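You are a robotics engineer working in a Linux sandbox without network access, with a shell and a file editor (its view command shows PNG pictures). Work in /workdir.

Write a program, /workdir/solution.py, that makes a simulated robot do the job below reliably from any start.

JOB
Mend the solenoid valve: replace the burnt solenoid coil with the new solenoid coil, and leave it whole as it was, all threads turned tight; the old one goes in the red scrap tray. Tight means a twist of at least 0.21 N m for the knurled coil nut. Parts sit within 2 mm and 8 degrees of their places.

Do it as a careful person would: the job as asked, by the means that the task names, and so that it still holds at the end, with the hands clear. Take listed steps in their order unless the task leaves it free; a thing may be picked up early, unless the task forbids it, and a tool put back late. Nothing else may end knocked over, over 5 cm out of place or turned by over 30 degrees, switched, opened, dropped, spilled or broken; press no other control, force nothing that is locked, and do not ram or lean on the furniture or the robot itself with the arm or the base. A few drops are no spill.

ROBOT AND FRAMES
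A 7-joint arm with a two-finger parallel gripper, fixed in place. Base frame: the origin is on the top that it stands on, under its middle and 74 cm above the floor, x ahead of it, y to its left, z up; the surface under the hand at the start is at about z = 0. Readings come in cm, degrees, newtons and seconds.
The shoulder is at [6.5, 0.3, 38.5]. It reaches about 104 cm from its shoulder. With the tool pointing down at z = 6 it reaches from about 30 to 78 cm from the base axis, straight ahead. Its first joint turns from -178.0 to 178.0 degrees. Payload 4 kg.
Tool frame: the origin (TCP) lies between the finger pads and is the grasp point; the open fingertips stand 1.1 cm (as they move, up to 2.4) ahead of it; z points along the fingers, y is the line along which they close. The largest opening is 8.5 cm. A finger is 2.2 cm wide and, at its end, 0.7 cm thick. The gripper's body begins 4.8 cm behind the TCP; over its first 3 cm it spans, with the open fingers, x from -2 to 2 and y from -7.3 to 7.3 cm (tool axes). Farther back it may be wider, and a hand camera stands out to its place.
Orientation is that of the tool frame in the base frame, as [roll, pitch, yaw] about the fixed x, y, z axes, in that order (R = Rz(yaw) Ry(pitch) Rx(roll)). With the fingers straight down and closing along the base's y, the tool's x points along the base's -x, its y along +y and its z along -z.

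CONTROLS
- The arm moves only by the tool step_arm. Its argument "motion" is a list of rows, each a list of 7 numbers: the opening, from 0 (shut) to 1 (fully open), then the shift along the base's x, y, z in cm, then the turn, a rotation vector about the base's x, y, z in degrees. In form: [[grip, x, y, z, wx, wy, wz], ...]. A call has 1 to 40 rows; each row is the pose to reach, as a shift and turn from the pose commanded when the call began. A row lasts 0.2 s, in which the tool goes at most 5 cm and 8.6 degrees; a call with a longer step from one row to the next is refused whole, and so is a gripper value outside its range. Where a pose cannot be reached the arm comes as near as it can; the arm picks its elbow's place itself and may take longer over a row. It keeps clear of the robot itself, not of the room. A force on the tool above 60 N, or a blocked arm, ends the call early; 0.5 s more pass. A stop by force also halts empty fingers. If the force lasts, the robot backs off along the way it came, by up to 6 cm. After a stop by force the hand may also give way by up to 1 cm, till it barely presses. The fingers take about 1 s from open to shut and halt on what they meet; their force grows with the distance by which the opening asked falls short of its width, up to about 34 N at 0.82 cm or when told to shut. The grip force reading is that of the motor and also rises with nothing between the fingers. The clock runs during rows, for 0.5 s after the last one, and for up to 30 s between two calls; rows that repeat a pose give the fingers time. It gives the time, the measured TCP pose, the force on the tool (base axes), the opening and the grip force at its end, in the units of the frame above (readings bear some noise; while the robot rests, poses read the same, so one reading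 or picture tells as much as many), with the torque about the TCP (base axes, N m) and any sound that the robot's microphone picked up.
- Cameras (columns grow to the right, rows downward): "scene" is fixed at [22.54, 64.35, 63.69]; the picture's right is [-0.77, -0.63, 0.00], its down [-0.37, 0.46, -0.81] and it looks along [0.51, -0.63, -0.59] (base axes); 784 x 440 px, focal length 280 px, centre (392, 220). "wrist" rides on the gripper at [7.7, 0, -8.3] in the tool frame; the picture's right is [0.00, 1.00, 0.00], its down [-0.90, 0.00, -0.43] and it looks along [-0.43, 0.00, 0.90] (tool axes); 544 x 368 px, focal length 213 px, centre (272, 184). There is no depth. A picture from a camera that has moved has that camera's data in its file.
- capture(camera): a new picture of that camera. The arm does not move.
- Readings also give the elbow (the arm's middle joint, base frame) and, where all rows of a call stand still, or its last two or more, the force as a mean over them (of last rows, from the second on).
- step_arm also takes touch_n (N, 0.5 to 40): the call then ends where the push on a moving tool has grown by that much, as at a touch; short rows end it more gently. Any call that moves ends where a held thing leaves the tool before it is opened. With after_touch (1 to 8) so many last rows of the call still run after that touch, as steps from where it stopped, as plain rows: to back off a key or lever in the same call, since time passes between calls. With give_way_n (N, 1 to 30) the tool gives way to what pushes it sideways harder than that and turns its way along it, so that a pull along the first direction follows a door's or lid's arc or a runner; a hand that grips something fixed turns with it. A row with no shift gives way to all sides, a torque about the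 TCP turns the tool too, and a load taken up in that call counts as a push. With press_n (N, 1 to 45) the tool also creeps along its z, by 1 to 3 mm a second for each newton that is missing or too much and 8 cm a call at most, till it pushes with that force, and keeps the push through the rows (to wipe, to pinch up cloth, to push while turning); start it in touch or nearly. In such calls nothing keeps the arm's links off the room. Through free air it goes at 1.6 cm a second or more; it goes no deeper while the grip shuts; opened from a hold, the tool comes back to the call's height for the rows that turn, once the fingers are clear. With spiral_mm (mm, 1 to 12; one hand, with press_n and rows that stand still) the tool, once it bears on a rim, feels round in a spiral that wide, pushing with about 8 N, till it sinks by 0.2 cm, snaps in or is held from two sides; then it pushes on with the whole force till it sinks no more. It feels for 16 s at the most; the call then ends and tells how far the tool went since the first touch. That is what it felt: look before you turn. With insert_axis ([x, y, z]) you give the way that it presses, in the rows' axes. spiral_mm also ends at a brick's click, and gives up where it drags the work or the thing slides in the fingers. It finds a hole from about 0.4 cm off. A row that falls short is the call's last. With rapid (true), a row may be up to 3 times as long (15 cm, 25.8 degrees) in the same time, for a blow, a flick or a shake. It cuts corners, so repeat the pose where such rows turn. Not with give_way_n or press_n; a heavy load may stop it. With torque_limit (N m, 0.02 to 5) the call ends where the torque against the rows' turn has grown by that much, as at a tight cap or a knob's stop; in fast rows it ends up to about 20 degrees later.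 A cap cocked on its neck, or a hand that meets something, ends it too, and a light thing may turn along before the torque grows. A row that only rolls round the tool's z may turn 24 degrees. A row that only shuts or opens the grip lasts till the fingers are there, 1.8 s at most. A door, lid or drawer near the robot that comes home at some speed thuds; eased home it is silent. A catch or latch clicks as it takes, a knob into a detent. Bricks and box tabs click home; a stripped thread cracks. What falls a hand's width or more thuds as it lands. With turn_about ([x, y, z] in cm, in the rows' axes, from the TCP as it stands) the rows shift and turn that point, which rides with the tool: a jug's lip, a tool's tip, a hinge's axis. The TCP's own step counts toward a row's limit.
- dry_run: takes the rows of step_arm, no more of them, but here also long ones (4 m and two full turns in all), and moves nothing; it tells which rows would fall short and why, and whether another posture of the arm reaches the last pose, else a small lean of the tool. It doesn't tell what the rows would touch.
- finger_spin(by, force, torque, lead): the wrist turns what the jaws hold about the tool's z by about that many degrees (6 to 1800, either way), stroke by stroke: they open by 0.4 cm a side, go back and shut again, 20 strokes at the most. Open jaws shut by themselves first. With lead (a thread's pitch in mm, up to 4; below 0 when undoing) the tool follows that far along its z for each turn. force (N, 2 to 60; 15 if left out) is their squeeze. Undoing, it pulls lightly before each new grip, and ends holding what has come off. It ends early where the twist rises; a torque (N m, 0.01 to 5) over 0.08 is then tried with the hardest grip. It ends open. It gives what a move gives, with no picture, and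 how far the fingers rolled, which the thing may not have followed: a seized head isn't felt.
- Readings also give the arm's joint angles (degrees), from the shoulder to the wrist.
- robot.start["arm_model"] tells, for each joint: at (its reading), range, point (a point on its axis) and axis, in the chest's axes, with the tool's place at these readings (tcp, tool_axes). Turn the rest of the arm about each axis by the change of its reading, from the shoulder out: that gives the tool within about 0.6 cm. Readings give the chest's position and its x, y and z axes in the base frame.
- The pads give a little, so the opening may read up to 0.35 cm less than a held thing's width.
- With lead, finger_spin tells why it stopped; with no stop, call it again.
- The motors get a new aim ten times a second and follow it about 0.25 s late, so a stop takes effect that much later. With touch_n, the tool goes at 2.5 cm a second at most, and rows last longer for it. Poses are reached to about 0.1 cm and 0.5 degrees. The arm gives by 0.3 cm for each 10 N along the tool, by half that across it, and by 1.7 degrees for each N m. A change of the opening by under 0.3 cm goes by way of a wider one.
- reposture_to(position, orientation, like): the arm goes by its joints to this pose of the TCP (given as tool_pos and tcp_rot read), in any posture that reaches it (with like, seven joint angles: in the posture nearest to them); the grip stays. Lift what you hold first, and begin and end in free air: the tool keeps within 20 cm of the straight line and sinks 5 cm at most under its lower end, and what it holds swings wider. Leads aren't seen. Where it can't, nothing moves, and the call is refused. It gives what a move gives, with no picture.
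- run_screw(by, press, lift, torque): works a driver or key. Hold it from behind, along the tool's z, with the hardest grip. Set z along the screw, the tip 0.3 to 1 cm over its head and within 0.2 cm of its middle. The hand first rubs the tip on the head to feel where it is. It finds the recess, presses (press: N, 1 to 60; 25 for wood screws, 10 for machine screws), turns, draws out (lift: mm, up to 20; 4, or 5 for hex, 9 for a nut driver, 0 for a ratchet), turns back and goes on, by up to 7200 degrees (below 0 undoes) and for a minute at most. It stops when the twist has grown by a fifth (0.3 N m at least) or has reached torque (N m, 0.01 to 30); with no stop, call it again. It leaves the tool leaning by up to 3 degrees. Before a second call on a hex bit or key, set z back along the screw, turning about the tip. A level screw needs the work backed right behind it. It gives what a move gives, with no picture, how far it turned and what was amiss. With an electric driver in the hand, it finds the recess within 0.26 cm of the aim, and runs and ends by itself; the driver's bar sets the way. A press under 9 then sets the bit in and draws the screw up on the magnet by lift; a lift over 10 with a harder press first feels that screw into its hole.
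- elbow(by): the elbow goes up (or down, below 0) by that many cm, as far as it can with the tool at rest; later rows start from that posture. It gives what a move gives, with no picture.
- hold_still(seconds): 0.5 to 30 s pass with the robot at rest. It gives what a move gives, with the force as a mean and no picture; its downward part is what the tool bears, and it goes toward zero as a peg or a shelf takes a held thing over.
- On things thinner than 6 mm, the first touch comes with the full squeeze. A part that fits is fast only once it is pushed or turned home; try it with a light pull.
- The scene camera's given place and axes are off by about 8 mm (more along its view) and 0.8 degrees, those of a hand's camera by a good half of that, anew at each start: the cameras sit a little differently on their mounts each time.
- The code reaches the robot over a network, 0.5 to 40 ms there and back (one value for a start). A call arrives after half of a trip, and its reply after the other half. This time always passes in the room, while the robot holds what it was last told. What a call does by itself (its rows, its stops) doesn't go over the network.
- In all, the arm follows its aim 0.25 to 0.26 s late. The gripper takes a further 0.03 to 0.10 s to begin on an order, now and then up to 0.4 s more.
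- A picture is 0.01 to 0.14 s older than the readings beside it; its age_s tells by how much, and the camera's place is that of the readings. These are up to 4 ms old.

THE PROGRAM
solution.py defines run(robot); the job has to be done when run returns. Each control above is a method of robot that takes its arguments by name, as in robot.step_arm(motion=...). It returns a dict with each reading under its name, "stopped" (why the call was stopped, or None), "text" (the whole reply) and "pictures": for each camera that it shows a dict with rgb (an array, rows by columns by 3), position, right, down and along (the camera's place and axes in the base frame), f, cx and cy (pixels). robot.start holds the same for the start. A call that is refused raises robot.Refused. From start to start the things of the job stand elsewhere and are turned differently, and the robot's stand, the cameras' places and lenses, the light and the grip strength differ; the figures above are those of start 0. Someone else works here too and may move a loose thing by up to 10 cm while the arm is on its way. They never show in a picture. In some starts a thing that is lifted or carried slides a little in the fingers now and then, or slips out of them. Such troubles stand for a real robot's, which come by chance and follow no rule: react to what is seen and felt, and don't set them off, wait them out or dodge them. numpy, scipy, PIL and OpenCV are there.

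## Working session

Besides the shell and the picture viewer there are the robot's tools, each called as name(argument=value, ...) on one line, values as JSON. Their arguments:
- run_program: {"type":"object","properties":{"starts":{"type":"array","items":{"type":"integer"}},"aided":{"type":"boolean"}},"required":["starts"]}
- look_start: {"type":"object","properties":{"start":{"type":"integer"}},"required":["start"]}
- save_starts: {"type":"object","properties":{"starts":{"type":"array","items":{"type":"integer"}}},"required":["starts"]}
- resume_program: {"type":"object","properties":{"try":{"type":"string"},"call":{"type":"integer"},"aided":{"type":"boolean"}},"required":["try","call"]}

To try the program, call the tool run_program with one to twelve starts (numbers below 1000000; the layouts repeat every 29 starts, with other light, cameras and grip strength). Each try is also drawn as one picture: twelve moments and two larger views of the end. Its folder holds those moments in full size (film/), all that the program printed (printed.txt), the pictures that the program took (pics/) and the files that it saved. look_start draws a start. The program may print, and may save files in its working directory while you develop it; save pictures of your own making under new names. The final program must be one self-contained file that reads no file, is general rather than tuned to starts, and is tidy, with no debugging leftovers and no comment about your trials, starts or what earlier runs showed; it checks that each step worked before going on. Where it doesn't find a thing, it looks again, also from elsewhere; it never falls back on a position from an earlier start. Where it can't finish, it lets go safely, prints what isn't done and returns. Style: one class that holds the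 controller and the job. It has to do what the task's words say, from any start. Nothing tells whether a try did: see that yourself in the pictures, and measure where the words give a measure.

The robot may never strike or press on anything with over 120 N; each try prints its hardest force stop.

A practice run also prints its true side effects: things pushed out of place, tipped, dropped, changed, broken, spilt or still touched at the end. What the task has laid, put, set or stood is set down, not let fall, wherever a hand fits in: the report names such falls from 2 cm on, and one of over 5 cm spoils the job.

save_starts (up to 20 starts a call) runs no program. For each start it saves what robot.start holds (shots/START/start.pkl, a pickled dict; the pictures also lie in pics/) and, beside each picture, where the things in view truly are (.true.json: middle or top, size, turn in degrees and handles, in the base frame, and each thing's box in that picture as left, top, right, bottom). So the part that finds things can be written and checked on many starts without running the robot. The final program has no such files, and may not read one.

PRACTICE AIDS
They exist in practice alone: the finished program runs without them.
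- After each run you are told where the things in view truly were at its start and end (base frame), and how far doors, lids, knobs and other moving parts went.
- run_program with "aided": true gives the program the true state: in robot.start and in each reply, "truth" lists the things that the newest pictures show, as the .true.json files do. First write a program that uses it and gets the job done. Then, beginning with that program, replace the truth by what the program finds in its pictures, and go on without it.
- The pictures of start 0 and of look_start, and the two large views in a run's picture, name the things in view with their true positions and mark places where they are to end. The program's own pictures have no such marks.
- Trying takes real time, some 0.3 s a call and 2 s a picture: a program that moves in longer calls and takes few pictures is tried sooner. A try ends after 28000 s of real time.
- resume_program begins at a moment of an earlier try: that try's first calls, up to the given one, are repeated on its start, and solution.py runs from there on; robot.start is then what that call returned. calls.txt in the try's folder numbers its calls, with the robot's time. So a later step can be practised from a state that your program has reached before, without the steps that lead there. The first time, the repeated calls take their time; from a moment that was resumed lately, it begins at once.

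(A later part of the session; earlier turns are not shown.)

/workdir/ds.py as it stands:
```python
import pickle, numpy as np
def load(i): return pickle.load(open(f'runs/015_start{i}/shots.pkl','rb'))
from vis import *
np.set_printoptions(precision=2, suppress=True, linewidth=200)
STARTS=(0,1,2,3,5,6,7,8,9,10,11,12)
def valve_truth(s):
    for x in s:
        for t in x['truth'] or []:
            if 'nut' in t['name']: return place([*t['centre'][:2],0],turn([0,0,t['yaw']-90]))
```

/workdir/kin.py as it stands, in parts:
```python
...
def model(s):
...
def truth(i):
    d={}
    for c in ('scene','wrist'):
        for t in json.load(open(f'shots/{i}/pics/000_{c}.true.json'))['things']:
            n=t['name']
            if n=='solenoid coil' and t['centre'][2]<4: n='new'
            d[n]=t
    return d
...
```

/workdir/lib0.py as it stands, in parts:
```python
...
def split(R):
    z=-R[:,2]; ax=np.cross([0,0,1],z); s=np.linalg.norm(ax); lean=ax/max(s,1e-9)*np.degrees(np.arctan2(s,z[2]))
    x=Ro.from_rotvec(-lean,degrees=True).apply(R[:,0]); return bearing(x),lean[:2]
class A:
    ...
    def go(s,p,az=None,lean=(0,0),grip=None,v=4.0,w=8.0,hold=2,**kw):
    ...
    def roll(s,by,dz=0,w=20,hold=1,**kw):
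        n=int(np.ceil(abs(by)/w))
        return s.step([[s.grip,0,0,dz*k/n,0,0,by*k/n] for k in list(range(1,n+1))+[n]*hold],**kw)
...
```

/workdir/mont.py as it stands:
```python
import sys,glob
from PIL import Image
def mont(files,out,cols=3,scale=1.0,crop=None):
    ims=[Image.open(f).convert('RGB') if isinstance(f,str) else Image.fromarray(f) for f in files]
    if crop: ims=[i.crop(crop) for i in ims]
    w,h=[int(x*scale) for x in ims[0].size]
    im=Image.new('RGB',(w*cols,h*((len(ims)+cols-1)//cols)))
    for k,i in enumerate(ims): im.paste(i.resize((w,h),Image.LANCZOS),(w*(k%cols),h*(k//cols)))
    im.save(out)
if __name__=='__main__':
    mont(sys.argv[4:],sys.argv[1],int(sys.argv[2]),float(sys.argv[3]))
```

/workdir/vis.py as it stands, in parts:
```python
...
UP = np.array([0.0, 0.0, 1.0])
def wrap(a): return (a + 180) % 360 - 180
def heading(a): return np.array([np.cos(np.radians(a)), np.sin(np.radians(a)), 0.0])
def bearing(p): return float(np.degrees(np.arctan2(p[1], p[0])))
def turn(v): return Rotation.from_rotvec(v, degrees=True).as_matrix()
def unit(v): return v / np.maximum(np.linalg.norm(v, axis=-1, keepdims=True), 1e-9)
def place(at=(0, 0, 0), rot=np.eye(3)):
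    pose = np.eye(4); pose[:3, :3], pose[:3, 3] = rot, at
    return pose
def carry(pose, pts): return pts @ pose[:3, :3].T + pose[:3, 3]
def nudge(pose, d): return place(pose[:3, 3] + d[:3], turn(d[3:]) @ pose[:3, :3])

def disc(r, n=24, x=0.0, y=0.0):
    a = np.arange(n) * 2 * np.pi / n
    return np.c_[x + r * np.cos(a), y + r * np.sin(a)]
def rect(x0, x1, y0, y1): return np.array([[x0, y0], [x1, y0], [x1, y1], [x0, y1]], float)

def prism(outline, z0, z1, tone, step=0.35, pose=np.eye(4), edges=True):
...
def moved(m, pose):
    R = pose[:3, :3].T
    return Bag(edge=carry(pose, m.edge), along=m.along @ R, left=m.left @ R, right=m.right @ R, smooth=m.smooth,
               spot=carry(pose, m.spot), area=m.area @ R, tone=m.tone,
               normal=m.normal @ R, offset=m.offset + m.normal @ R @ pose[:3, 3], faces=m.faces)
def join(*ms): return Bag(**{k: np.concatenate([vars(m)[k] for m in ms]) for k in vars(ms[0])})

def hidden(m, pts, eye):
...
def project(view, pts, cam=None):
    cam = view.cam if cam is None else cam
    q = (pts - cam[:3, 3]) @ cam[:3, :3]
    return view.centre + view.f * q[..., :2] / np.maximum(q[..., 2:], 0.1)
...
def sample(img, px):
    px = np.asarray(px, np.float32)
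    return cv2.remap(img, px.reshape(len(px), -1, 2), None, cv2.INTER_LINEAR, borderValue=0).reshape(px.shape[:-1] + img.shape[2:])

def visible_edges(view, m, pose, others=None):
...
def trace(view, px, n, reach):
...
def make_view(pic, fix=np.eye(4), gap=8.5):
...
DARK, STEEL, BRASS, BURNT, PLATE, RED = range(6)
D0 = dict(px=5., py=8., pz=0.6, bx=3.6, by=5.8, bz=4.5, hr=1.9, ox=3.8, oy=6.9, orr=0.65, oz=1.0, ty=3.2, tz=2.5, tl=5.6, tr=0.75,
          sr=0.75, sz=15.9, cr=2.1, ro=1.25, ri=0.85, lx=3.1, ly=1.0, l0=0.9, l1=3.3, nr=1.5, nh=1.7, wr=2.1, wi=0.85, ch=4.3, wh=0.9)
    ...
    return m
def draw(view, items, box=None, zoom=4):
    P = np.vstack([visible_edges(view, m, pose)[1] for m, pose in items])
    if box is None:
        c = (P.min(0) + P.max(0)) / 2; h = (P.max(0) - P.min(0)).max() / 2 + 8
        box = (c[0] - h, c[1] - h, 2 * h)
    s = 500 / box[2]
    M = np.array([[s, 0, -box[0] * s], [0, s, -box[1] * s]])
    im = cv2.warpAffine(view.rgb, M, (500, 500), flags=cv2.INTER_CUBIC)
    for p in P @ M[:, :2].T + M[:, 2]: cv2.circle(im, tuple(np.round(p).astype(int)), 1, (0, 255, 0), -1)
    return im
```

View /workdir/v/a.png

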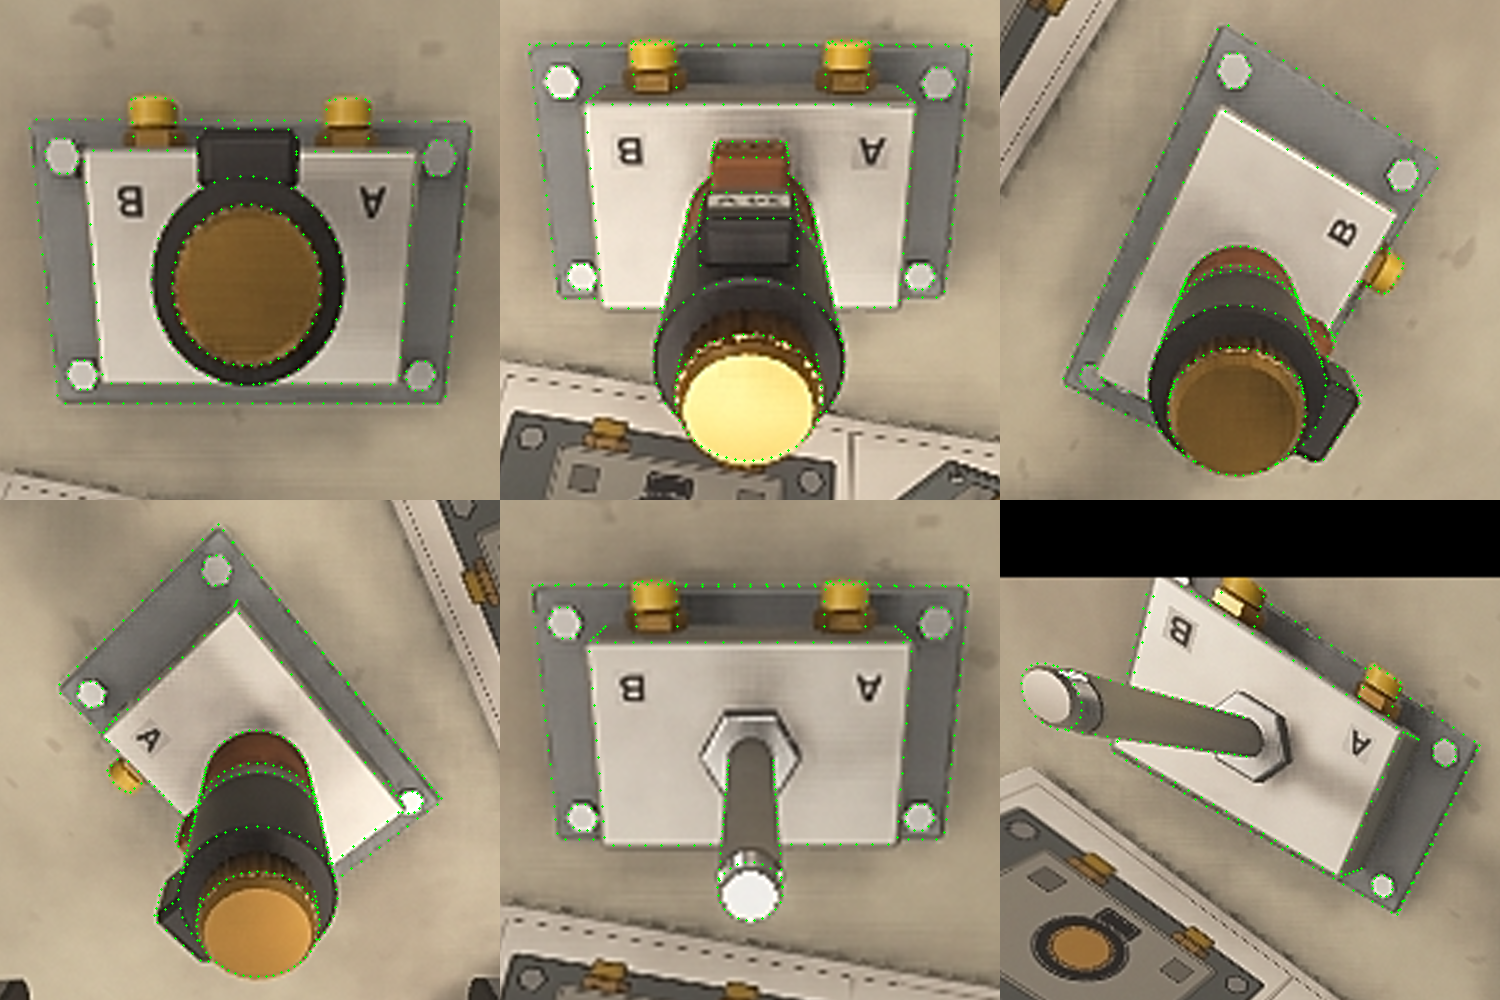

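```bash
cd /workdir; python - <<'E'
import re
s=open('vis.py').read()
a=s.index('D0 = dict'); b=s.index('def draw')
s=s[:a]+'''D0 = dict(px=5.02, py=8.03, pz=0.44, bx=3.64, by=5.36, bz=4.32, hr=1.9, ox=3.8, oy=6.8, orr=0.6, oz=1.08, ty=3.3, tz=2.25, tl=5.3, tr=0.73,
          sr=0.74, sz=15.8, cr=2.08, ro=1.25, ri=0.85, lx=3.02, ly=1.05, l0=1.3, l1=3.24, nr=1.5, nh=1.25, n0=0.0, kr=1.35, kh=1.7, wr=2.1, wi=0.85, ch=4.3, wh=0.9,
          ax=6., ay=7., az=3., ai=0.3, ey=0.85, e0=1.6, e1=2.6, ex=3.06)
def models(**kw):
    d = Bag(**{**D0, **kw})
    def coil(tone):
        return join(prism(disc(d.cr), 0, d.ch, tone), prism(rect(1.8, d.lx, -d.ly, d.ly), d.l0, d.l1, tone),
                    prism(rect(-d.e1, -d.e0, -d.ey, d.ey), d.ex - .01, d.ex, STEEL, .3, place(rot=turn([0, 90, 0]))),
                    prism(disc(d.ro), d.ch - .01, d.ch + .02, STEEL, .2), prism(disc(d.ri), d.ch, d.ch + .04, DARK, .2))
    nut = join(prism(disc(d.nr), d.n0, d.nh, BRASS, .25), prism(disc(d.kr), d.nh, d.kh, BRASS, .25))
    spacer = join(prism(disc(d.wr), 0, d.wh, STEEL), prism(disc(d.wi), d.wh, d.wh + .02, -1, .2))
    body = join(prism(rect(-d.px, d.px, -d.py, d.py), 0, d.pz, PLATE, .6), prism(rect(-d.bx, d.bx, -d.by, d.by), d.pz, d.bz, STEEL, .6),
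                prism(disc(d.hr, 6), d.bz, 5.5, STEEL, .6, edges=False), prism(disc(d.sr), 5.5, d.sz, STEEL, .5),
                *[prism(disc(d.orr, 12, x, y), d.oz - .1, d.oz, STEEL, .4) for x in (-d.ox, d.ox) for y in (-d.oy, d.oy)],
                *[prism(disc(d.tr, 12), d.bx, d.tl, BRASS, .4, place([0, y, d.tz], turn([0, 90, 0]))) for y in (-d.ty, d.ty)])
    m = Bag(coil=coil(DARK), burnt=coil(BURNT), nut=nut, spacer=spacer, body=body, tray=prism(rect(-d.ax, d.ax, -d.ay, d.ay), 0, d.az, RED, .7))
    m.valve = join(body, *[moved(p, place(z * UP)) for p, z in ((m.burnt, 5.5), (spacer, 9.8), (m.coil, 10.7), (nut, 15.0))])
    return m
'''+s[b:]
open('vis.py','w').write(s)
E
cat >> ds.py <<'E'
KIND={'solenoid coil':'coil','burnt solenoid coil':'burnt','coil spacer':'spacer','knurled coil nut':'nut','red scrap tray':'tray'}
def things(x):
    out=[]
    for t in x['truth'] or []:
        k=KIND.get(t['name'])
        if not k: continue
        if k=='tray': out.append((k,place([*t['top'][:2],0],turn([0,0,t['yaw']-90])),0)); continue
        c=np.array(t['centre'],float)
        if k in('coil','burnt'): c=c+0.5*heading(t['yaw']+90)
        c[2]=t['foot_top_z'][0]
        if abs(c[2])<0.15: c[2]=0
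        out.append((k,place(c,turn([0,0,t['yaw']-90])),t['tilt']))
    return out
FIX=pickle.load(open('fix.pkl','rb'))
E
cat > ba2.py <<'E'
from ds import *
from mont import mont
D=dict(D0); data=[]
for i in STARTS:
    for x in load(i):
        if x.get('tag') not in ('close','parked','above','grip','tray','over','low'): continue
        v=make_view(x['pic'],FIX[i][0],x['gap'])
        for k,P,tilt in things(x):
            px=project(v,P[:3,3]+2*UP); dist=np.linalg.norm(P[:3,3]-v.cam[:3,3])
            if P[2,3]==0 and tilt<1 and 60<px[0]<480 and 30<px[1]<215 and dist<(45 if k=='tray' else 27): data.append(Bag(v=v,k=k,P=P,P0=P,i=i))
import collections; print(collections.Counter(d.k for d in data))
keys='cr ro ri lx ly l0 l1 nr nh n0 kr kh wr wi wh ch ax ay az ey e0 e1'.split()
B=np.eye(6)[[0,1,5]]
for it in range(8):
    M=models(**D); dM={k:models(**{**D,k:D[k]+1e-4}) for k in keys}
    H=np.zeros((len(keys)+3*len(data),)*2); g=np.zeros(len(H)); tot=[]
    for a,d in enumerate(data):
        m=vars(M)[d.k]; v=d.v
        k,px,n=visible_edges(v,m,d.P); q,w=trace(v,px,n,3 if it<3 else 2)
        f=lambda x,P:((project(v,carry(nudge(d.P,x@B),P))-q)*n).sum(1)
        r=f(np.zeros(3),m.edge[k]); J=np.zeros((len(r),len(H)))
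        for j in range(3): J[:,len(keys)+3*a+j]=(f(1e-4*np.eye(3)[j],m.edge[k])-r)/1e-4
        for j,key in enumerate(keys):
            e=vars(dM[key])[d.k].edge
            if len(e)==len(m.edge): J[:,j]=(f(np.zeros(3),e[k])-r)/1e-4
        w=w/(1+(r/(2 if it<3 else 0.7))**2); H+=J.T@(J*w[:,None]); g+=J.T@(w*r); tot.append(np.abs(r[w>0]))
        sl=slice(len(keys)+3*a,len(keys)+3*a+3); pw=np.array([1000,1000,.1]); H[sl,sl]+=np.diag(pw); g[sl][:2]+=pw[:2]*(d.P-d.P0)[:2,3]
    H[:len(keys),:len(keys)]+=30*np.eye(len(keys))
    dx=-np.linalg.solve(H,g)
    for j,key in enumerate(keys): D[key]+=dx[j]
    for a,d in enumerate(data): d.P=nudge(d.P,dx[len(keys)+3*a:][:3]@B)
    print(it,np.median(np.concatenate(tot)))
print({k:round(float(D[k]),2) for k in keys})
M=models(**D); ims=[]
for kind,cnt in (('coil',4),('nut',3),('spacer',3),('tray',2)):
    L=[d for d in data if d.k==kind]
    e=np.array([[*(d.P-d.P0)[:2,3],wrap(bearing(d.P[:3,0])-bearing(d.P0[:3,0]))] for d in L]); print(kind,e.std(0),np.abs(e).max(0))
    L.sort(key=lambda d:d.v.cam[2,3])
    ims+=[draw(d.v,[(vars(M)[d.k],d.P)]) for d in L[::len(L)//cnt][:cnt]]
mont(ims,'v/a.png',4,.8)
E
time python ba2.py
```

```text
Counter({'tray': 76, 'coil': 59, 'nut': 45, 'spacer': 22})
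0 0.7175031825900049
1 0.371677011251453
2 0.32013316452502616
3 0.3056212812662289
4 0.29210332036018744
5 0.2862151265144369
6 0.2831056863069591
7 0.2805529758334237
{'cr': 2.08, 'ro': 1.32, 'ri': 0.97, 'lx': 3.01, 'ly': 1.04, 'l0': 1.4, 'l1': 3.26, 'nr': 1.49, 'nh': 1.27, 'n0': 0.2, 'kr': 1.28, 'kh': 1.77, 'wr': 2.07, 'wi': 0.89, 'wh': 0.95, 'ch': 4.28, 'ax': 5.96, 'ay': 6.91, 'az': 2.95, 'ey': 0.91, 'e0': 1.56, 'e1': 2.56}
coil [0.05 0.04 0.57] [0.12 0.12 2.38]
nut [0.03 0.03 1.79] [0.06 0.1  4.23]
spacer [0.04 0.03 2.09] [0.08 0.07 4.16]
tray [0.03 0.04 0.14] [0.06 0.09 0.35]
real	0m8.279s
user	0m12.540s
sys	0m0.600s
```

View /workdir/v/a.png

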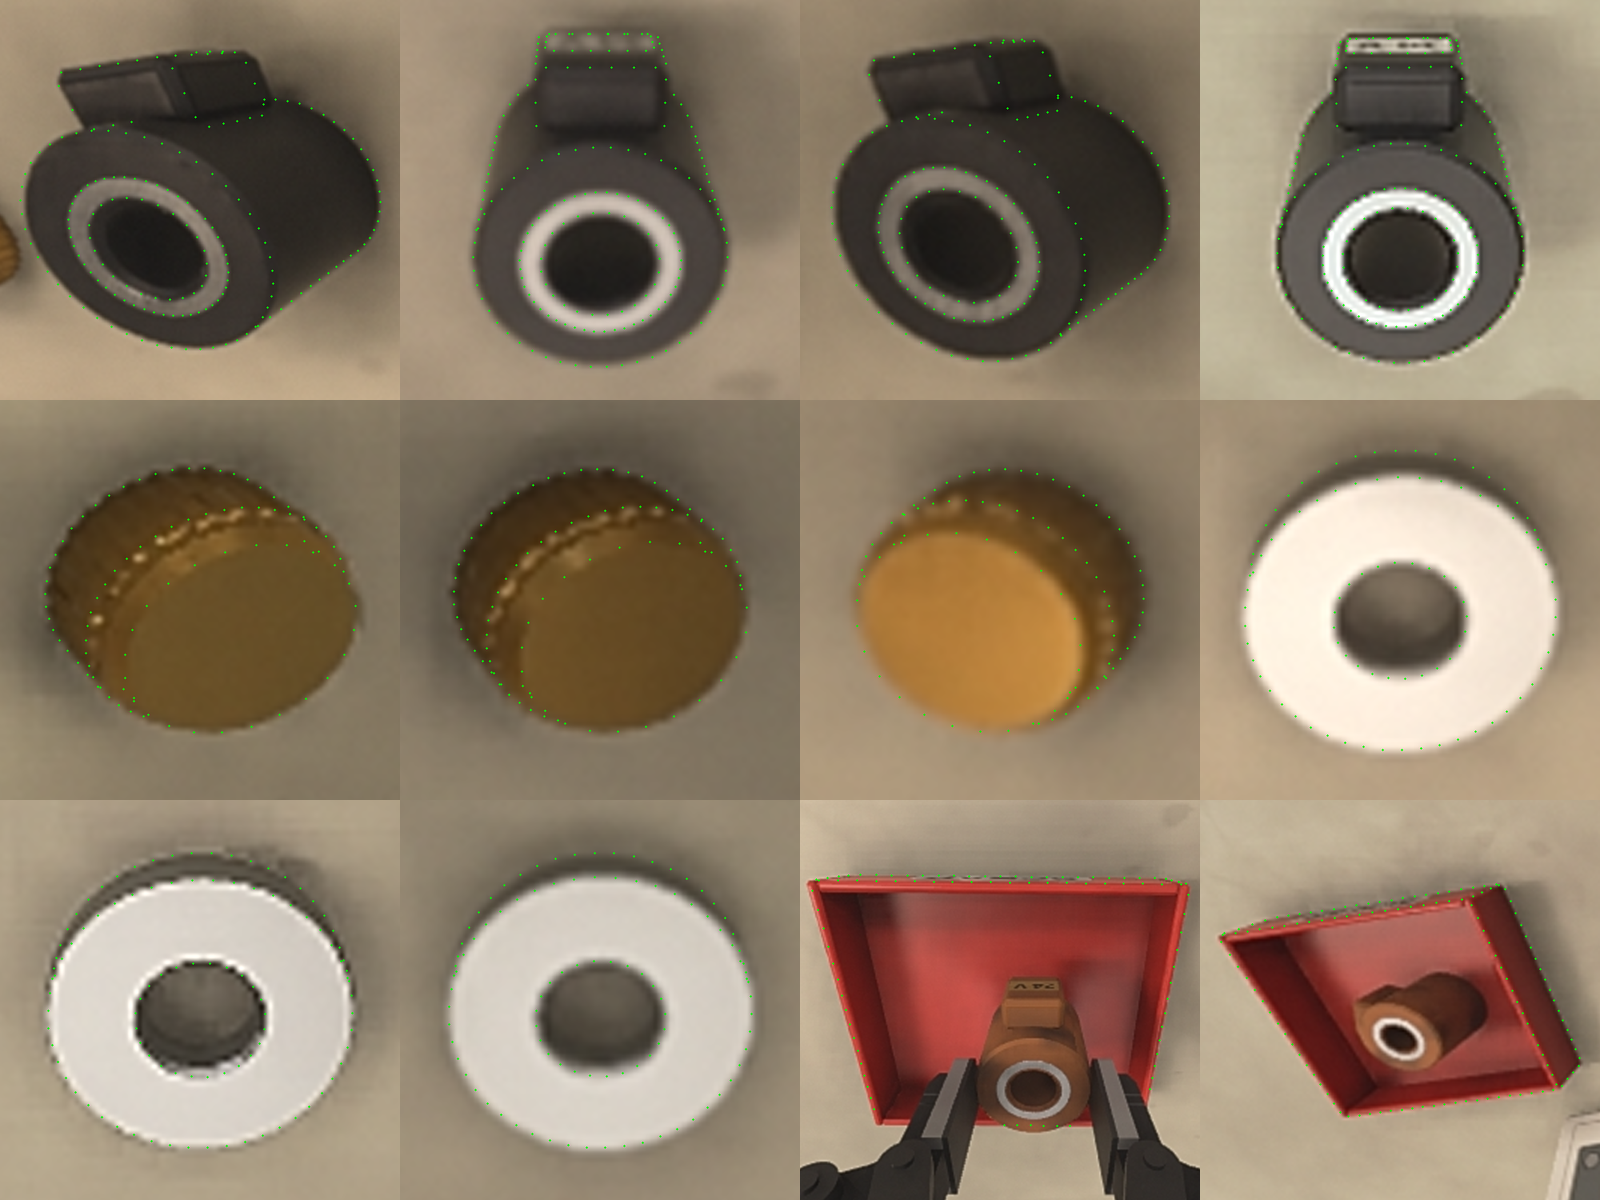

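```bash
cd /workdir; python - <<'E'
s=open('vis.py').read()
s=s.replace("def models(**kw):","D0.update({'cr': 2.08, 'ro': 1.32, 'ri': 0.97, 'lx': 3.01, 'ly': 1.04, 'l0': 1.4, 'l1': 3.26, 'nr': 1.49, 'nh': 1.27, 'n0': 0.2, 'kr': 1.28, 'kh': 1.75, 'wr': 2.07, 'wi': 0.89, 'wh': 0.93, 'ch': 4.28, 'ax': 5.96, 'ay': 6.91, 'az': 2.95, 'ey': 0.91, 'e0': 1.56, 'e1': 2.56,'ex':3.03})\ndef models(**kw):")
s+='''
def visible_spots(view, m, pose, others=None):
    eye = carry(np.linalg.inv(pose), view.cam[:3, 3])
    ray = eye - m.spot
    size = (ray * m.area).sum(1) / np.linalg.norm(ray, axis=1) ** 3 * view.f ** 2
    k = np.flatnonzero((size > 0) & (m.tone >= 0))
    k = k[~hidden(m, m.spot[k] + 0.005 * unit(m.area[k]), eye)]
    P = carry(pose, m.spot[k])
    if others is not None:
        ok = ~hidden(others, P + 0.05 * UP, view.cam[:3, 3]); k, P = k[ok], P[ok]
    return k, project(view, P), size[k]
def shades(v):
    log = np.log(v.img + 8)
    smooth = cv2.blur(np.abs(cv2.Laplacian(cv2.GaussianBlur(log[..., 1], (0, 0), 1.5), cv2.CV_32F)), (9, 9))
    ok = (v.free > 0) & (v.img[..., 1] > 70)
    ok &= smooth < np.median(smooth[ok])
    f = np.dstack([log[..., 1], log[..., 0] - log[..., 1], log[..., 1] - log[..., 2]])
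    return f - np.median(f[ok], axis=0), np.median(f[ok], axis=0)
'''
open('vis.py','w').write(s)
E
cat > col.py <<'E'
from ds import *
import collections
M=models(); S=collections.defaultdict(list)
for i in STARTS:
    B=[]
    for x in load(i):
        tag=x.get('tag'); v=make_view(x['pic'],FIX[i][0],x['gap']); f,b=shades(v); B.append(b)
        L=[]
        if tag in('start42','survey','calib'): L.append(('valve',FIX[i][1]))
        if tag in ('start42','close','parked','above','tray','over'): L+=[(k,P) for k,P,t in things(x) if P[2,3]==0 and t<1 and (k!='tray' or tag=='start42')]
        for k,P in L:
            m=vars(M)[k]; j,px,size=visible_spots(v,m,P)
            if not len(j): continue
            ok=sample(v.free,px)>.99
            for t in set(m.tone[j]):
                s=ok&(m.tone[j]==t)
                if s.any(): S[k,int(t)].append(sample(f,px[s])[np.random.choice(s.sum(),30,p=size[s]/size[s].sum())])
        if tag=='low': S['bench',0].append(f[10:120:10,150:400:10].reshape(-1,3))
    B=np.array(B); print(i,np.exp(B[:,0]).min(),np.exp(B[:,0]).max(),B[:,1:].mean(0),B[:,1:].std(0))
for k in sorted(S):
    a=np.vstack(S[k]); print(k,len(a),*[np.percentile(a[:,c],[5,20,50,80,95]) for c in range(3)])
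E
python col.py
```

```text
0 172.366 203.88348 [0.08 0.19] [0. 0.]
1 148.57652 180.22656 [0.11 0.19] [0. 0.]
2 151.66167 194.02321 [0.1  0.17] [0. 0.]
3 173.85658 209.3478 [0.05 0.15] [0. 0.]
5 130.55576 155.38687 [0.09 0.17] [0. 0.]
6 157.82889 208.24754 [0.08 0.16] [0. 0.]
7 143.74815 190.48033 [0.09 0.16] [0. 0.]
8 148.78113 182.63269 [0.11 0.17] [0. 0.]
9 135.6929 168.88663 [0.09 0.17] [0. 0.]
10 141.10185 186.32863 [0.12 0.2 ] [0. 0.]
11 152.53432 198.4259 [0.1  0.14] [0. 0.]
12 150.88797 187.95314 [0.08 0.15] [0. 0.]
('bench', 0) 13200 [-0.21 -0.06 -0.02  0.01  0.06] [-0.01 -0.    0.    0.01  0.03] [-0.01 -0.01 -0.    0.    0.01]
('coil', 0) 5880 [-1.53 -1.28 -0.97 -0.71 -0.42] [-0.04 -0.03 -0.01  0.    0.02] [-0.12 -0.1  -0.07 -0.03 -0.01]
('coil', 1) 5460 [-0.74 -0.44 -0.18  0.11  0.27] [-0.06 -0.05 -0.04 -0.02 -0.  ] [-0.13 -0.12 -0.11 -0.09 -0.04]
('nut', 2) 4380 [-0.87 -0.64 -0.36 -0.08  0.34] [-0.04  0.09  0.19  0.21  0.23] [0.05 0.21 0.42 0.49 0.52]
('spacer', 1) 1770 [-0.57 -0.26  0.07  0.26  0.41] [-0.07 -0.05 -0.04 -0.03 -0.01] [-0.13 -0.12 -0.11 -0.08 -0.02]
('tray', 5) 360 [-1.66 -1.29 -0.7  -0.38 -0.26] [0.25 0.42 0.6  0.77 0.99] [-0.08 -0.06 -0.05 -0.01  0.02]
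('valve', 0) 2730 [-1.31 -1.17 -0.99 -0.79 -0.53] [-0.02 -0.01  0.01  0.04  0.11] [-0.11 -0.09 -0.06 -0.02  0.1 ]
('valve', 1) 2760 [-0.6  -0.16  0.04  0.16  0.23] [-0.04 -0.03 -0.02 -0.01  0.02] [-0.1  -0.08 -0.07 -0.06 -0.04]
('valve', 2) 2760 [-1.05 -0.7  -0.43 -0.03  0.31] [-0.02  0.11  0.19  0.21  0.24] [0.08 0.26 0.43 0.49 0.58]
('valve', 3) 2370 [-1.13 -0.98 -0.76 -0.59 -0.36] [0.04 0.11 0.23 0.33 0.36] [-0.04  0.    0.09  0.18  0.23]
('valve', 4) 2820 [-0.64 -0.53 -0.41 -0.26 -0.17] [-0.06 -0.05 -0.04 -0.02 -0.01] [-0.11 -0.11 -0.1  -0.07 -0.03]
```

```bash
cd /workdir; cp vis.py vis0.py; sed -i 's/from vis import \*/from vis0 import */' ds.py; cat > part1.py <<'E'
"""Replaces the burnt coil of a solenoid valve. Lengths are in cm, angles in degrees."""
from types import SimpleNamespace as Bag

import cv2
import numpy as np
from scipy.optimize import least_squares
from scipy.spatial.transform import Rotation

# ---------------------------------------------------------------- geometry

UP = np.array([0.0, 0.0, 1.0])
FLAT = np.array([1.0, 1.0, 0.0])


def wrap(angle):
    return (angle + 180) % 360 - 180


def heading(angle):
    return np.array([np.cos(np.radians(angle)), np.sin(np.radians(angle)), 0.0])


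def bearing(vector):
    return float(np.degrees(np.arctan2(vector[1], vector[0])))


def apart(a, b=0):
    """Distance in plan."""
    return np.linalg.norm((a - b)[..., :2], axis=-1)


def unit(vectors):
    return vectors / np.maximum(np.linalg.norm(vectors, axis=-1, keepdims=True), 1e-9)


def turn(rotvec):
    return Rotation.from_rotvec(rotvec, degrees=True).as_matrix()


def place(at=(0, 0, 0), axes=np.eye(3)):
    pose = np.eye(4)
    pose[:3, :3], pose[:3, 3] = axes, at
    return pose


def carry(pose, points):
    return points @ pose[:3, :3].T + pose[:3, 3]


def nudge(pose, change):
    """The pose shifted by change[:3] and turned about its own origin by change[3:]."""
    return place(pose[:3, 3] + change[:3], turn(change[3:]) @ pose[:3, :3])


def grid(reach, step):
    ticks = np.arange(-reach, reach + step / 2, step)
    return np.stack(np.meshgrid(ticks, ticks), -1).reshape(-1, 2)


# ---------------------------------------------------------------- models of the things

# Bounds of log brightness, log red/green and log green/blue, each relative to the bench.
TONES = np.array([[[-9.0, -0.55], [-0.08, 0.05], [-0.16, 0.00]],
                  [[-0.50, 9.0], [-0.09, 0.00], [-0.16, -0.06]],
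                  [[-1.20, 9.0], [-0.06, 0.27], [0.22, 0.90]],
                  [[-1.30, -0.30], [0.14, 0.39], [0.04, 0.25]],
                  [[-0.70, -0.20], [-0.09, -0.01], [-0.16, -0.06]],
                  [[-9.0, 0.10], [0.38, 9.0], [-0.15, 0.04]],
                  [[-0.50, 0.30], [-0.02, 0.04], [-0.02, 0.04]],
                  [[-9.0, 0.00], [-0.08, 0.27], [-0.16, 0.90]]], np.float32)
TONE_SLACK = np.array([0.2, 0.04, 0.04], np.float32)
BLACK, STEEL, BRASS, BROWN, GREY, RED, BENCH, HOLE = range(8)


def disc(radius, corners=24, x=0.0, y=0.0):
    angles = np.arange(corners) * 2 * np.pi / corners
    return np.c_[x + radius * np.cos(angles), y + radius * np.sin(angles)]


def rect(x0, x1, y0, y1):
    return np.array([[x0, y0], [x1, y0], [x1, y1], [x0, y1]], float)


def prism(outline, z0, z1, tone, step=0.35):
    """A convex solid as points on its edges, spots on its faces and its bounding planes."""
    sides = np.roll(outline, -1, 0) - outline
    corners, length = len(outline), np.linalg.norm(sides, axis=1)
    along = np.c_[unit(sides), np.zeros(corners)]
    out = np.cross(along, UP)
    offsets = (out[:, :2] * outline).sum(1)
    count = np.maximum(1, np.round(length / step)).astype(int)
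    side = np.repeat(np.arange(corners), count)
    rim = outline[side] + sides[side] * np.concatenate([(np.arange(n) + 0.5) / n for n in count])[:, None]
    inside = outline.mean(0) + grid(np.ptp(outline, axis=0).max() / 2, step)
    inside = inside[(inside @ out[:, :2].T < offsets - 0.02).all(1)]
    layers = round((z1 - z0) / step)

    def table(xy, *columns):
        return np.hstack([xy] + [np.broadcast_to(c, (len(xy), np.shape(c)[-1])) for c in columns])

    edges, spots = [], []
    for z, cap in ((z1, UP), (z0, -UP)):
        spots.append(table(inside, [z], cap * step ** 2))
        edges.append(table(rim, [z], along[side], out[side] if layers else cap, cap, [0]))
    for z in z0 + (z1 - z0) * (np.arange(layers) + 0.5) / max(layers, 1):
        spots.append(table(rim, [z], out[side] * (length / count)[side, None] * (z1 - z0) / layers))
        edges.append(table(outline, [z], UP, out, np.roll(out, 1, 0), [corners > 8]))
    edges, spots = np.vstack(edges), np.vstack(spots)
    return Bag(edge=edges[:, :3], along=edges[:, 3:6], left=edges[:, 6:9], right=edges[:, 9:12],
               smooth=edges[:, 12] > 0, spot=spots[:, :3], area=spots[:, 3:], tone=np.full(len(spots), tone),
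               normal=np.vstack([out, UP, -UP]), offset=np.r_[offsets, z1, -z0], faces=np.array([corners + 2]))


def moved(model, pose):
    turned = {key: vars(model)[key] @ pose[:3, :3].T for key in ('along', 'left', 'right', 'area', 'normal')}
    return Bag(**{**vars(model), **turned, 'edge': carry(pose, model.edge), 'spot': carry(pose, model.spot),
                  'offset': model.offset + turned['normal'] @ pose[:3, 3]})


def join(*models):
    return Bag(**{key: np.concatenate([vars(model)[key] for model in models]) for key in vars(models[0])})


def coil_model(tone):
    """A coil about its middle, with the lug towards +x."""
    solids = [prism(disc(2.08), -2.14, 2.14, tone), prism(rect(1.8, 3.01, -1.04, 1.04), -0.74, 1.12, tone)]
    if tone == BLACK:
        solids.append(moved(prism(rect(-0.42, 0.58, -0.91, 0.91), 3.02, 3.03, HOLE), place(axes=turn([0, 90, 0]))))
    end = join(prism(disc(1.32), 2.14, 2.16, STEEL, 0.15), prism(disc(0.97), 2.16, 2.18, tone, 0.2))
    return join(*solids, end, moved(end, place(axes=turn([180, 0, 0]))))


COIL, BURNT_COIL = coil_model(BLACK), coil_model(BROWN)
SPACER = join(prism(disc(2.07), -0.46, 0.46, STEEL), prism(disc(0.89), -0.48, 0.48, HOLE, 0.2))
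NUT = join(prism(disc(1.49), -0.7, 0.42, BRASS, 0.25), prism(disc(1.28), 0.42, 0.9, BRASS, 0.25),
           prism(disc(0.65), -0.72, -0.7, HOLE, 0.15))
TRAY = prism(rect(-5.96, 5.96, -6.91, 6.91), 0, 2.95, RED, 0.7)
BODY = join(prism(rect(-5.02, 5.02, -8.03, 8.03), 0, 0.44, GREY, 0.6),
            prism(rect(-3.64, 3.64, -5.36, 5.36), 0.44, 4.32, STEEL, 0.6),
            prism(disc(2.0, 6) @ [[0, 1], [-1, 0]], 4.32, 5.5, STEEL, 0.6),
            prism(disc(0.74), 5.5, 15.8, HOLE, 0.5),
            *[prism(disc(0.6, 12, x, y), 1.0, 1.08, STEEL, 0.4) for x in (-3.8, 3.8) for y in (-6.8, 6.8)],
            *[moved(prism(disc(0.73, 12), 3.64, 5.3, BRASS, 0.4), place([0, y, 2.25], turn([0, 90, 0])))
              for y in (-3.3, 3.3)])
VALVE = join(BODY, *[moved(model, place(z * UP)) for model, z in
                     ((BURNT_COIL, 7.65), (SPACER, 10.25), (COIL, 12.85), (NUT, 15.85))])

# ---------------------------------------------------------------- seeing


def make_view(picture, mount, gap):
    """A wrist picture with its corrected camera, its gradients and how well each pixel suits each tone."""
    given = place(picture['position'], np.array([picture['right'], picture['down'], picture['along']]).T)
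    image = cv2.GaussianBlur(np.asarray(picture['rgb'], np.float32), (0, 0), 0.6)
    view = Bag(given=given, camera=given @ mount, f=picture['f'], image=image,
               centre=np.array([picture['cx'], picture['cy']]) - 0.5,
               slope=np.dstack([cv2.Sobel(image, -1, *order, scale=1 / 8) for order in ((1, 0), (0, 1))]),
               free=np.zeros(image.shape[:2], np.float32))
    view.free[2:-2, 2:-2] = 1
    edge = 6.7 * gap
    finger = np.array([[edge - 6, 208], [edge + 30, 208], [edge + 47, 252], [edge + 100, 258], [edge + 240, 368],
                       [0, 368], [0, 330], [edge + 4, 330], [edge + 4, 262]]) * view.f / 213
    for side in (-1, 1):
        cv2.fillPoly(view.free, [(view.centre + finger * [side, 1] - [0, 184 * view.f / 213]).astype(np.int32)], 0)
    red, green, blue = np.moveaxis(np.log(image + 8), 2, 0)
    shade = np.dstack([green, red - green, green - blue])
    rough = cv2.blur(np.abs(cv2.Laplacian(cv2.GaussianBlur(green, (0, 0), 1.5), -1)), (9, 9))
    plain = (view.free > 0) & (image[..., 1] > 70)
    shade -= np.median(shade[plain & (rough <= np.median(rough[plain]))], axis=0)
    beyond = [np.maximum(low - shade, shade - high) / TONE_SLACK for low, high in TONES.transpose(0, 2, 1)]
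    view.tones = np.dstack([np.clip(1 - 2 * np.maximum.reduce(cv2.split(b)), -1, 1) * view.free for b in beyond])
    return view


def project(view, points, camera=None):
    camera = view.camera if camera is None else camera
    local = (points - camera[:3, 3]) @ camera[:3, :3]
    return view.centre + view.f * local[..., :2] / np.maximum(local[..., 2:], 0.1)


def cast(view, pixels, z):
    """Where the rays of these pixels meet the level z."""
    rays = np.concatenate([(pixels - view.centre) / view.f, np.ones_like(pixels[..., :1])], -1) @ view.camera[:3, :3].T
    return view.camera[:3, 3] + rays * (z - view.camera[2, 3]) / np.minimum(rays[..., 2:], -1e-3)


def pick(layer, pixels):
    """The layer at the nearest pixels; the border stands for everything outside."""
    column, row = (np.clip(np.round(pixels[..., k]).astype(int), 0, layer.shape[1 - k] - 1) for k in (0, 1))
    return layer[row, column]


def hidden(model, points, eye):
    """Which of the points the model's solids hide from the eye."""
    near = (points @ model.normal.T - model.offset).astype(np.float32)
    far = (eye @ model.normal.T - model.offset).astype(np.float32)
    first = np.cumsum(model.faces) - model.faces
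    with np.errstate(divide='ignore', invalid='ignore'):
        share = near / (near - far)
    enter = np.maximum.reduceat(np.where(near > 0, np.where(far > 0, 2, share), 0), first, axis=1)
    leave = np.minimum.reduceat(np.where((near <= 0) & (far > 0), share, 1), first, axis=1)
    return (enter < leave).any(1)


def in_sight(view, model, pose, points, others):
    seen = ~hidden(model, points, carry(np.linalg.inv(pose), view.camera[:3, 3]))
    return seen if others is None else seen & ~hidden(others, carry(pose, points) + 0.1 * UP, view.camera[:3, 3])


def edges_seen(view, model, pose, others=None, most=1000):
    """The visible edge points of the model, with their pixels and their normals in the picture."""
    rays = carry(np.linalg.inv(pose), view.camera[:3, 3]) - model.edge
    left, right = ((rays * face).sum(1) > 0 for face in (model.left, model.right))
    index = np.flatnonzero(np.where(model.smooth, left != right, left | right))
    index = index[::len(index) // most + 1]
    index = index[in_sight(view, model, pose, (model.edge + 0.007 * (model.left + model.right))[index], others)]
    pixels = project(view, carry(pose, model.edge[index]))
    tangents = unit(project(view, carry(pose, model.edge[index] + 0.01 * model.along[index])) - pixels)
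    return model.edge[index], pixels, tangents @ [[0, 1], [-1, 0]]


def likeness(view, model, pose, shifts=np.zeros((1, 2)), others=None):
    """How well the colours and the edges agree with the model (1 at best), for each shift in the picture."""
    rays = carry(np.linalg.inv(pose), view.camera[:3, 3]) - model.spot
    size = (rays * model.area).sum(1) / np.linalg.norm(rays, axis=1) ** 3
    index = np.flatnonzero(size > 0)
    index = index[::len(index) // 700 + 1]
    index = index[in_sight(view, model, pose, model.spot[index] + 0.005 * unit(model.area[index]), others)]
    tone, size = model.tone[index], size[index]
    weight = size / np.sqrt(np.bincount(tone, size))[tone]
    suits = pick(view.tones, project(view, carry(pose, model.spot[index])) + shifts[:, None])
    colour = suits[:, np.arange(len(index)), tone] @ weight / max(weight.sum(), 1e-9)
    _, pixels, normals = edges_seen(view, model, pose, others, 400)
    pixels = pixels + shifts[:, None]
    slope = pick(view.slope, pixels)
    across = np.linalg.norm(slope[..., :3] * normals[:, :1] + slope[..., 3:] * normals[:, 1:], axis=2)
    along = np.linalg.norm(slope[..., :3] * normals[:, 1:] - slope[..., 3:] * normals[:, :1], axis=2)
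    crisp = (across - along) / (across + along + 5) * pick(view.free, pixels)
    return 0.4 * colour + crisp.sum(1) / max(len(normals), 1)


def aligned(view, model, pose, shifts, others=None):
    """The best likeness among these shifts in the picture, and the pose moved on the level to suit it."""
    scores = likeness(view, model, pose, shifts, others)
    middle = carry(pose, model.edge.mean(0))
    shift = cast(view, project(view, middle) + shifts[scores.argmax()], middle[2]) - middle
    return scores.max(), place(shift) @ pose


def trace(view, model, pose, reach, others=None):
    """Pairs the model's edge points with the sharpest edges within reach pixels across them."""
    points, pixels, normals = edges_seen(view, model, pose, others)
    steps = np.arange(-reach - 1, reach + 1.1, 0.5)
    lines = (pixels[:, None] + steps[:, None] * normals[:, None]).astype(np.float32)
    profile = cv2.remap(view.image, lines, None, cv2.INTER_LINEAR) if len(lines) else np.zeros((0, len(steps), 3))
    jump = np.linalg.norm(profile[:, 2:] - profile[:, :-2], axis=2)
    before, peak, after, steps = jump[:, :-2], jump[:, 1:-1], jump[:, 2:], steps[2:-2]
    worth = peak * ((peak >= before) & (peak > after)) * np.exp(-2 * (steps / reach) ** 2)
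    best = np.arange(len(worth)), worth.argmax(1)
    offset = steps[best[1]] + 0.25 * (before - after)[best] / np.minimum((before - 2 * peak + after)[best], -1e-6)
    weight = np.clip(peak[best] / 30 - 0.15, 0, 1) * (worth[best] > 0) * pick(view.free, pixels)
    return points, pixels + np.clip(offset, -reach, reach)[:, None] * normals, normals * np.sqrt(weight)[:, None]


def fit(view, model, pose, spread, others=None):
    """The pose that lays the model on the picture's edges; spread says how far each of its six numbers may go."""
    change, spread = np.zeros(6), np.array(spread, float)
    for reach in (4, 3, 2, 2):
        points, found, normals = trace(view, model, nudge(pose, change * spread), reach, others)

        def misfit(x):
            across = ((project(view, carry(nudge(pose, x * spread), points)) - found) * normals).sum(1)
            return np.r_[np.sign(across) * np.sqrt(np.log1p((3 * across / reach) ** 2)), x]
        change = least_squares(misfit, change, method='lm', max_nfev=60).x
    return nudge(pose, change * spread)


def blobs(view, tone, z, radius, most):
    """Middles of patches of this tone and about this radius on the level z, clearest first."""
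    cell, count = radius / 4, int(50 / (radius / 4))
    ticks = np.arange(-count, count + 1) * cell
    points = view.camera[:3, 3] * FLAT + np.dstack([*np.meshgrid(ticks, ticks), np.full((len(ticks),) * 2, z)])
    plan = (pick(view.tones[..., tone], project(view, points)) > 0).astype(np.float32)
    score = cv2.GaussianBlur(plan, (0, 0), 2.5) - 0.9 * cv2.GaussianBlur(plan, (0, 0), 7)
    peaks = (score >= cv2.dilate(score, np.ones((7, 7)))) & (score > 0.1)
    return points[peaks][np.argsort(-score[peaks])][:most]


def best_of(view, model, poses, spread, reach=4, others=None):
    """Of these rough poses the one that suits the picture best once it is fitted, with its likeness."""
    shifts = grid(reach, reach / 4)
    rough = sorted((aligned(view, model, pose, shifts, others) for pose in poses), key=lambda found: -found[0])
    fitted = [fit(view, model, pose, spread, others) for _, pose in rough[:4]]
    return max(((likeness(view, model, pose, others=others)[0], pose) for pose in fitted),
               key=lambda found: found[0], default=(-1.0, None))


ON_LEVEL = (1, 1, 0, 0, 0, 15)
E
cat > ds2.py <<'E'
import pickle, time
from part1 import *
import ds
from ds import load, STARTS, FIX
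from mont import mont
np.set_printoptions(precision=2, suppress=True, linewidth=200)
HALF=dict(coil=2.14,burnt=2.14,spacer=.46,nut=.85,tray=0)
MOD=dict(coil=COIL,burnt=BURNT_COIL,spacer=SPACER,nut=NUT,tray=TRAY)
def things(x): return [(k,place(HALF[k]*UP)@P,t) for k,P,t in ds.things(x)]
def draw(view, items, size=400, pad=8):
    P = np.vstack([edges_seen(view, m, pose)[1] for m, pose in items])
    c = (P.min(0) + P.max(0)) / 2; h = (P.max(0) - P.min(0)).max() / 2 + pad
    s = size / (2*h)
    M = np.array([[s, 0, -(c[0]-h) * s], [0, s, -(c[1]-h) * s]])
    im = cv2.warpAffine(view.image.clip(0,255).astype(np.uint8), M, (size,size), flags=cv2.INTER_CUBIC)
    for p in P @ M[:, :2].T + M[:, 2]: cv2.circle(im, tuple(np.round(p).astype(int)), 1, (0, 255, 0), -1)
    return im
E
cat > t1.py <<'E'
from ds2 import *
import kin
np.set_printoptions(precision=2, suppress=True, linewidth=200)
def find_valve(v):
    out=[]
    for p in blobs(v,BRASS,16.3,1.5,6):
        out.append(best_of(v,VALVE,[place(p*FLAT,turn(a*UP)) for a in range(0,360,15)],ON_LEVEL))
    return out
for i in range(29):
    s=pickle.load(open(f'shots/{i}/start.pkl','rb')); n=kin.truth(i)['knurled coil nut']; o=np.array(n['centre'])
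    t=time.time(); v=make_view(s['pictures']['wrist'],np.eye(4),8.5); t1=time.time()-t
    r=find_valve(v)
    print(i,project(v,o).round(),pick(v.free,project(v,o)),[(round(float(sc),2),round(float(apart(P[:3,3],o)),1),round(wrap(bearing(P[:3,0])-n['yaw']+90))) for sc,P in r],round(t1,2),round(time.time()-t,1))
E
OMP_NUM_THREADS=1 python t1.py
```

```text
0 [214. 176.] 1.0 [(-0.19, 14.8, -5), (-0.1, 27.7, -154), (-0.17, 26.3, 13), (-0.26, 40.1, -101), (-0.28, 41.2, -63), (-0.32, 44.2, -137)] 0.06 2.4
1 [210. 275.] 0.0 [(-0.28, 37.7, 179), (-0.31, 30.3, -141), (0.4, 0.3, 0), (-0.22, 60.7, -150), (-0.32, 50.6, -86), (-0.27, 52.4, -141)] 0.04 2.0
2 [316. 240.] 1.0 [(0.8, 0.3, 0), (-0.07, 33.2, 13), (-0.06, 27.2, -12), (-0.33, 40.3, 166), (-0.34, 40.9, -92), (-0.34, 39.0, -113)] 0.04 2.0
3 [455.   2.] 1.0 [(-0.23, 52.6, -178), (-0.27, 69.5, -160), (-0.25, 59.3, -162), (-0.26, 65.4, -167), (-0.31, 46.6, 103), (0.51, 0.5, 0)] 0.03 2.1
4 [345. 177.] 1.0 [(0.78, 0.5, 0), (-0.22, 18.6, 27), (-0.13, 22.5, -168), (-0.25, 9.1, -61), (-0.25, 8.9, 61), (-0.3, 45.9, -74)] 0.03 2.0
5 [323. 171.] 1.0 [(0.78, 0.5, -1), (-0.2, 25.9, 36), (-0.17, 29.4, 28), (-0.22, 17.9, -121), (-0.11, 5.1, -31), (-0.15, 7.2, -68)] 0.03 2.1
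6 [120. 194.] 1.0 [(0.64, 1.1, 0), (-0.12, 29.6, 76), (-0.01, 28.1, 176), (-0.21, 10.8, -164), (-0.18, 6.5, -178)] 0.03 1.7
7 [461. 102.] 1.0 [(-0.27, 48.0, -173), (-0.26, 50.4, 158), (-0.25, 56.5, -159), (-0.24, 61.7, 165), (0.34, 1.4, 0), (-0.13, 22.1, 1)] 0.03 2.1
8 [322. 114.] 1.0 [(0.81, 0.3, 0), (-0.19, 48.8, 101)] 0.03 0.6
9 [348. 169.] 1.0 [(0.78, 0.5, 0), (-0.25, 17.5, -3), (-0.21, 21.2, 17), (-0.26, 61.2, -84), (-0.3, 64.4, -83), (-0.29, 61.8, -12)] 0.03 2.0
10 [269. 210.] 1.0 [(0.72, 0.8, -1), (-0.24, 40.5, 180), (-0.23, 36.1, 171), (-0.25, 25.2, -106), (-0.26, 9.1, 59), (-0.14, 6.9, 27)] 0.03 1.9
11 [227. 143.] 1.0 [(0.94, 0.2, 0), (-0.29, 38.9, -180), (-0.29, 26.5, 114), (-0.29, 28.9, 177), (-0.21, 24.8, 16), (-0.31, 42.5, -92)] 0.03 2.0
12 [443.  85.] 1.0 [(-0.2, 45.5, 135), (-0.23, 55.1, 90), (-0.25, 50.3, 147), (0.67, 0.3, 0), (-0.11, 8.7, -103), (-0.15, 5.6, 91)] 0.03 1.9
13 [318. 239.] 1.0 [(0.66, 1.0, 0), (-0.16, 33.3, 137), (-0.35, 40.8, -98), (-0.18, 29.4, 137), (-0.33, 40.1, -153), (-0.07, 19.9, 29)] 0.03 2.4
14 [329. 191.] 1.0 [(0.89, 0.2, -1), (-0.01, 29.1, -178), (-0.08, 19.1, -166), (-0.21, 39.8, -109), (-0.33, 43.3, -92)] 0.03 1.8
15 [349. 179.] 1.0 [(0.8, 0.3, 0), (-0.2, 43.5, 133), (-0.18, 37.2, 123), (0.05, 21.7, 79), (-0.1, 21.8, 180), (-0.11, 22.6, -31)] 0.03 2.3
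16 [216. 183.] 1.0 [(0.72, 0.5, 0), (-0.04, 20.8, 136), (-0.16, 23.2, -19), (-0.1, 25.1, 171), (-0.11, 6.8, 0), (-0.14, 22.1, 14)] 0.03 2.1
17 [522.  20.] 1.0 [(0.74, 0.4, 0), (-0.26, 48.8, -164), (-0.28, 66.1, 157), (-0.25, 47.7, -90), (-0.27, 64.1, -178), (-0.26, 53.5, 148)] 0.03 2.1
18 [286. 146.] 1.0 [(0.79, 0.5, 0), (-0.37, 45.9, 115), (-0.36, 48.4, -103), (-0.34, 50.8, -91)] 0.03 1.4
19 [432.  98.] 1.0 [(-0.24, 52.2, -177), (-0.2, 39.7, 149), (-0.23, 44.4, 137), (0.59, 0.5, 1), (-0.1, 4.4, 177), (-0.14, 9.1, -102)] 0.03 2.2
20 [304. 284.] 1.0 [(0.69, 0.7, -180), (-0.2, 39.9, 118), (-0.11, 7.9, 73), (-0.31, 13.2, 135), (-0.33, 14.6, -33), (-0.3, 51.8, 95)] 0.03 2.2
21 [293. 259.] 1.0 [(0.74, 0.2, -1), (-0.31, 41.0, -90), (-0.29, 42.2, -148), (-0.33, 40.9, -90), (0.06, 28.3, 44), (-0.1, 29.5, -45)] 0.03 2.1
22 [316. 276.] 1.0 [(0.59, 0.8, 0)] 0.03 0.4
23 [551. -47.] 0.0 [(-0.25, 68.0, 151), (-0.24, 76.6, -117), (-0.26, 73.2, 153), (-0.19, 61.3, -180), (-0.26, 58.2, -43), (-0.27, 58.3, 145)] 0.03 2.1
24 [235. 181.] 1.0 [(0.77, 0.4, 1), (-0.1, 26.2, -28), (-0.05, 27.4, 4), (-0.06, 31.0, -162), (-0.08, 28.2, 14), (-0.06, 7.2, -92)] 0.05 2.1
25 [292. 251.] 1.0 [(0.8, 0.2, 0), (-0.3, 42.2, 103), (-0.33, 40.9, -90), (-0.32, 43.1, -113), (-0.1, 23.9, 120), (-0.16, 24.0, -2)] 0.03 2.2
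26 [457. 255.] 1.0 [(0.62, 0.9, 180), (-0.1, 7.1, 62), (-0.3, 18.0, -77), (-0.25, 15.6, -63), (-0.29, 80.8, 19), (-0.23, 9.9, -60)] 0.03 2.0
27 [352. 193.] 1.0 [(0.77, 0.6, 0), (-0.3, 28.4, 151), (-0.11, 16.5, -75), (-0.13, 25.6, -164), (-0.13, 9.1, 88), (-0.11, 5.3, -77)] 0.03 2.1
28 [310. 149.] 1.0 [(0.81, 0.4, 0), (-0.28, 60.4, 92), (-0.29, 38.2, 132), (-0.28, 44.9, -139), (-0.24, 49.0, 0), (-0.28, 53.9, -176)] 0.07 2.3
```

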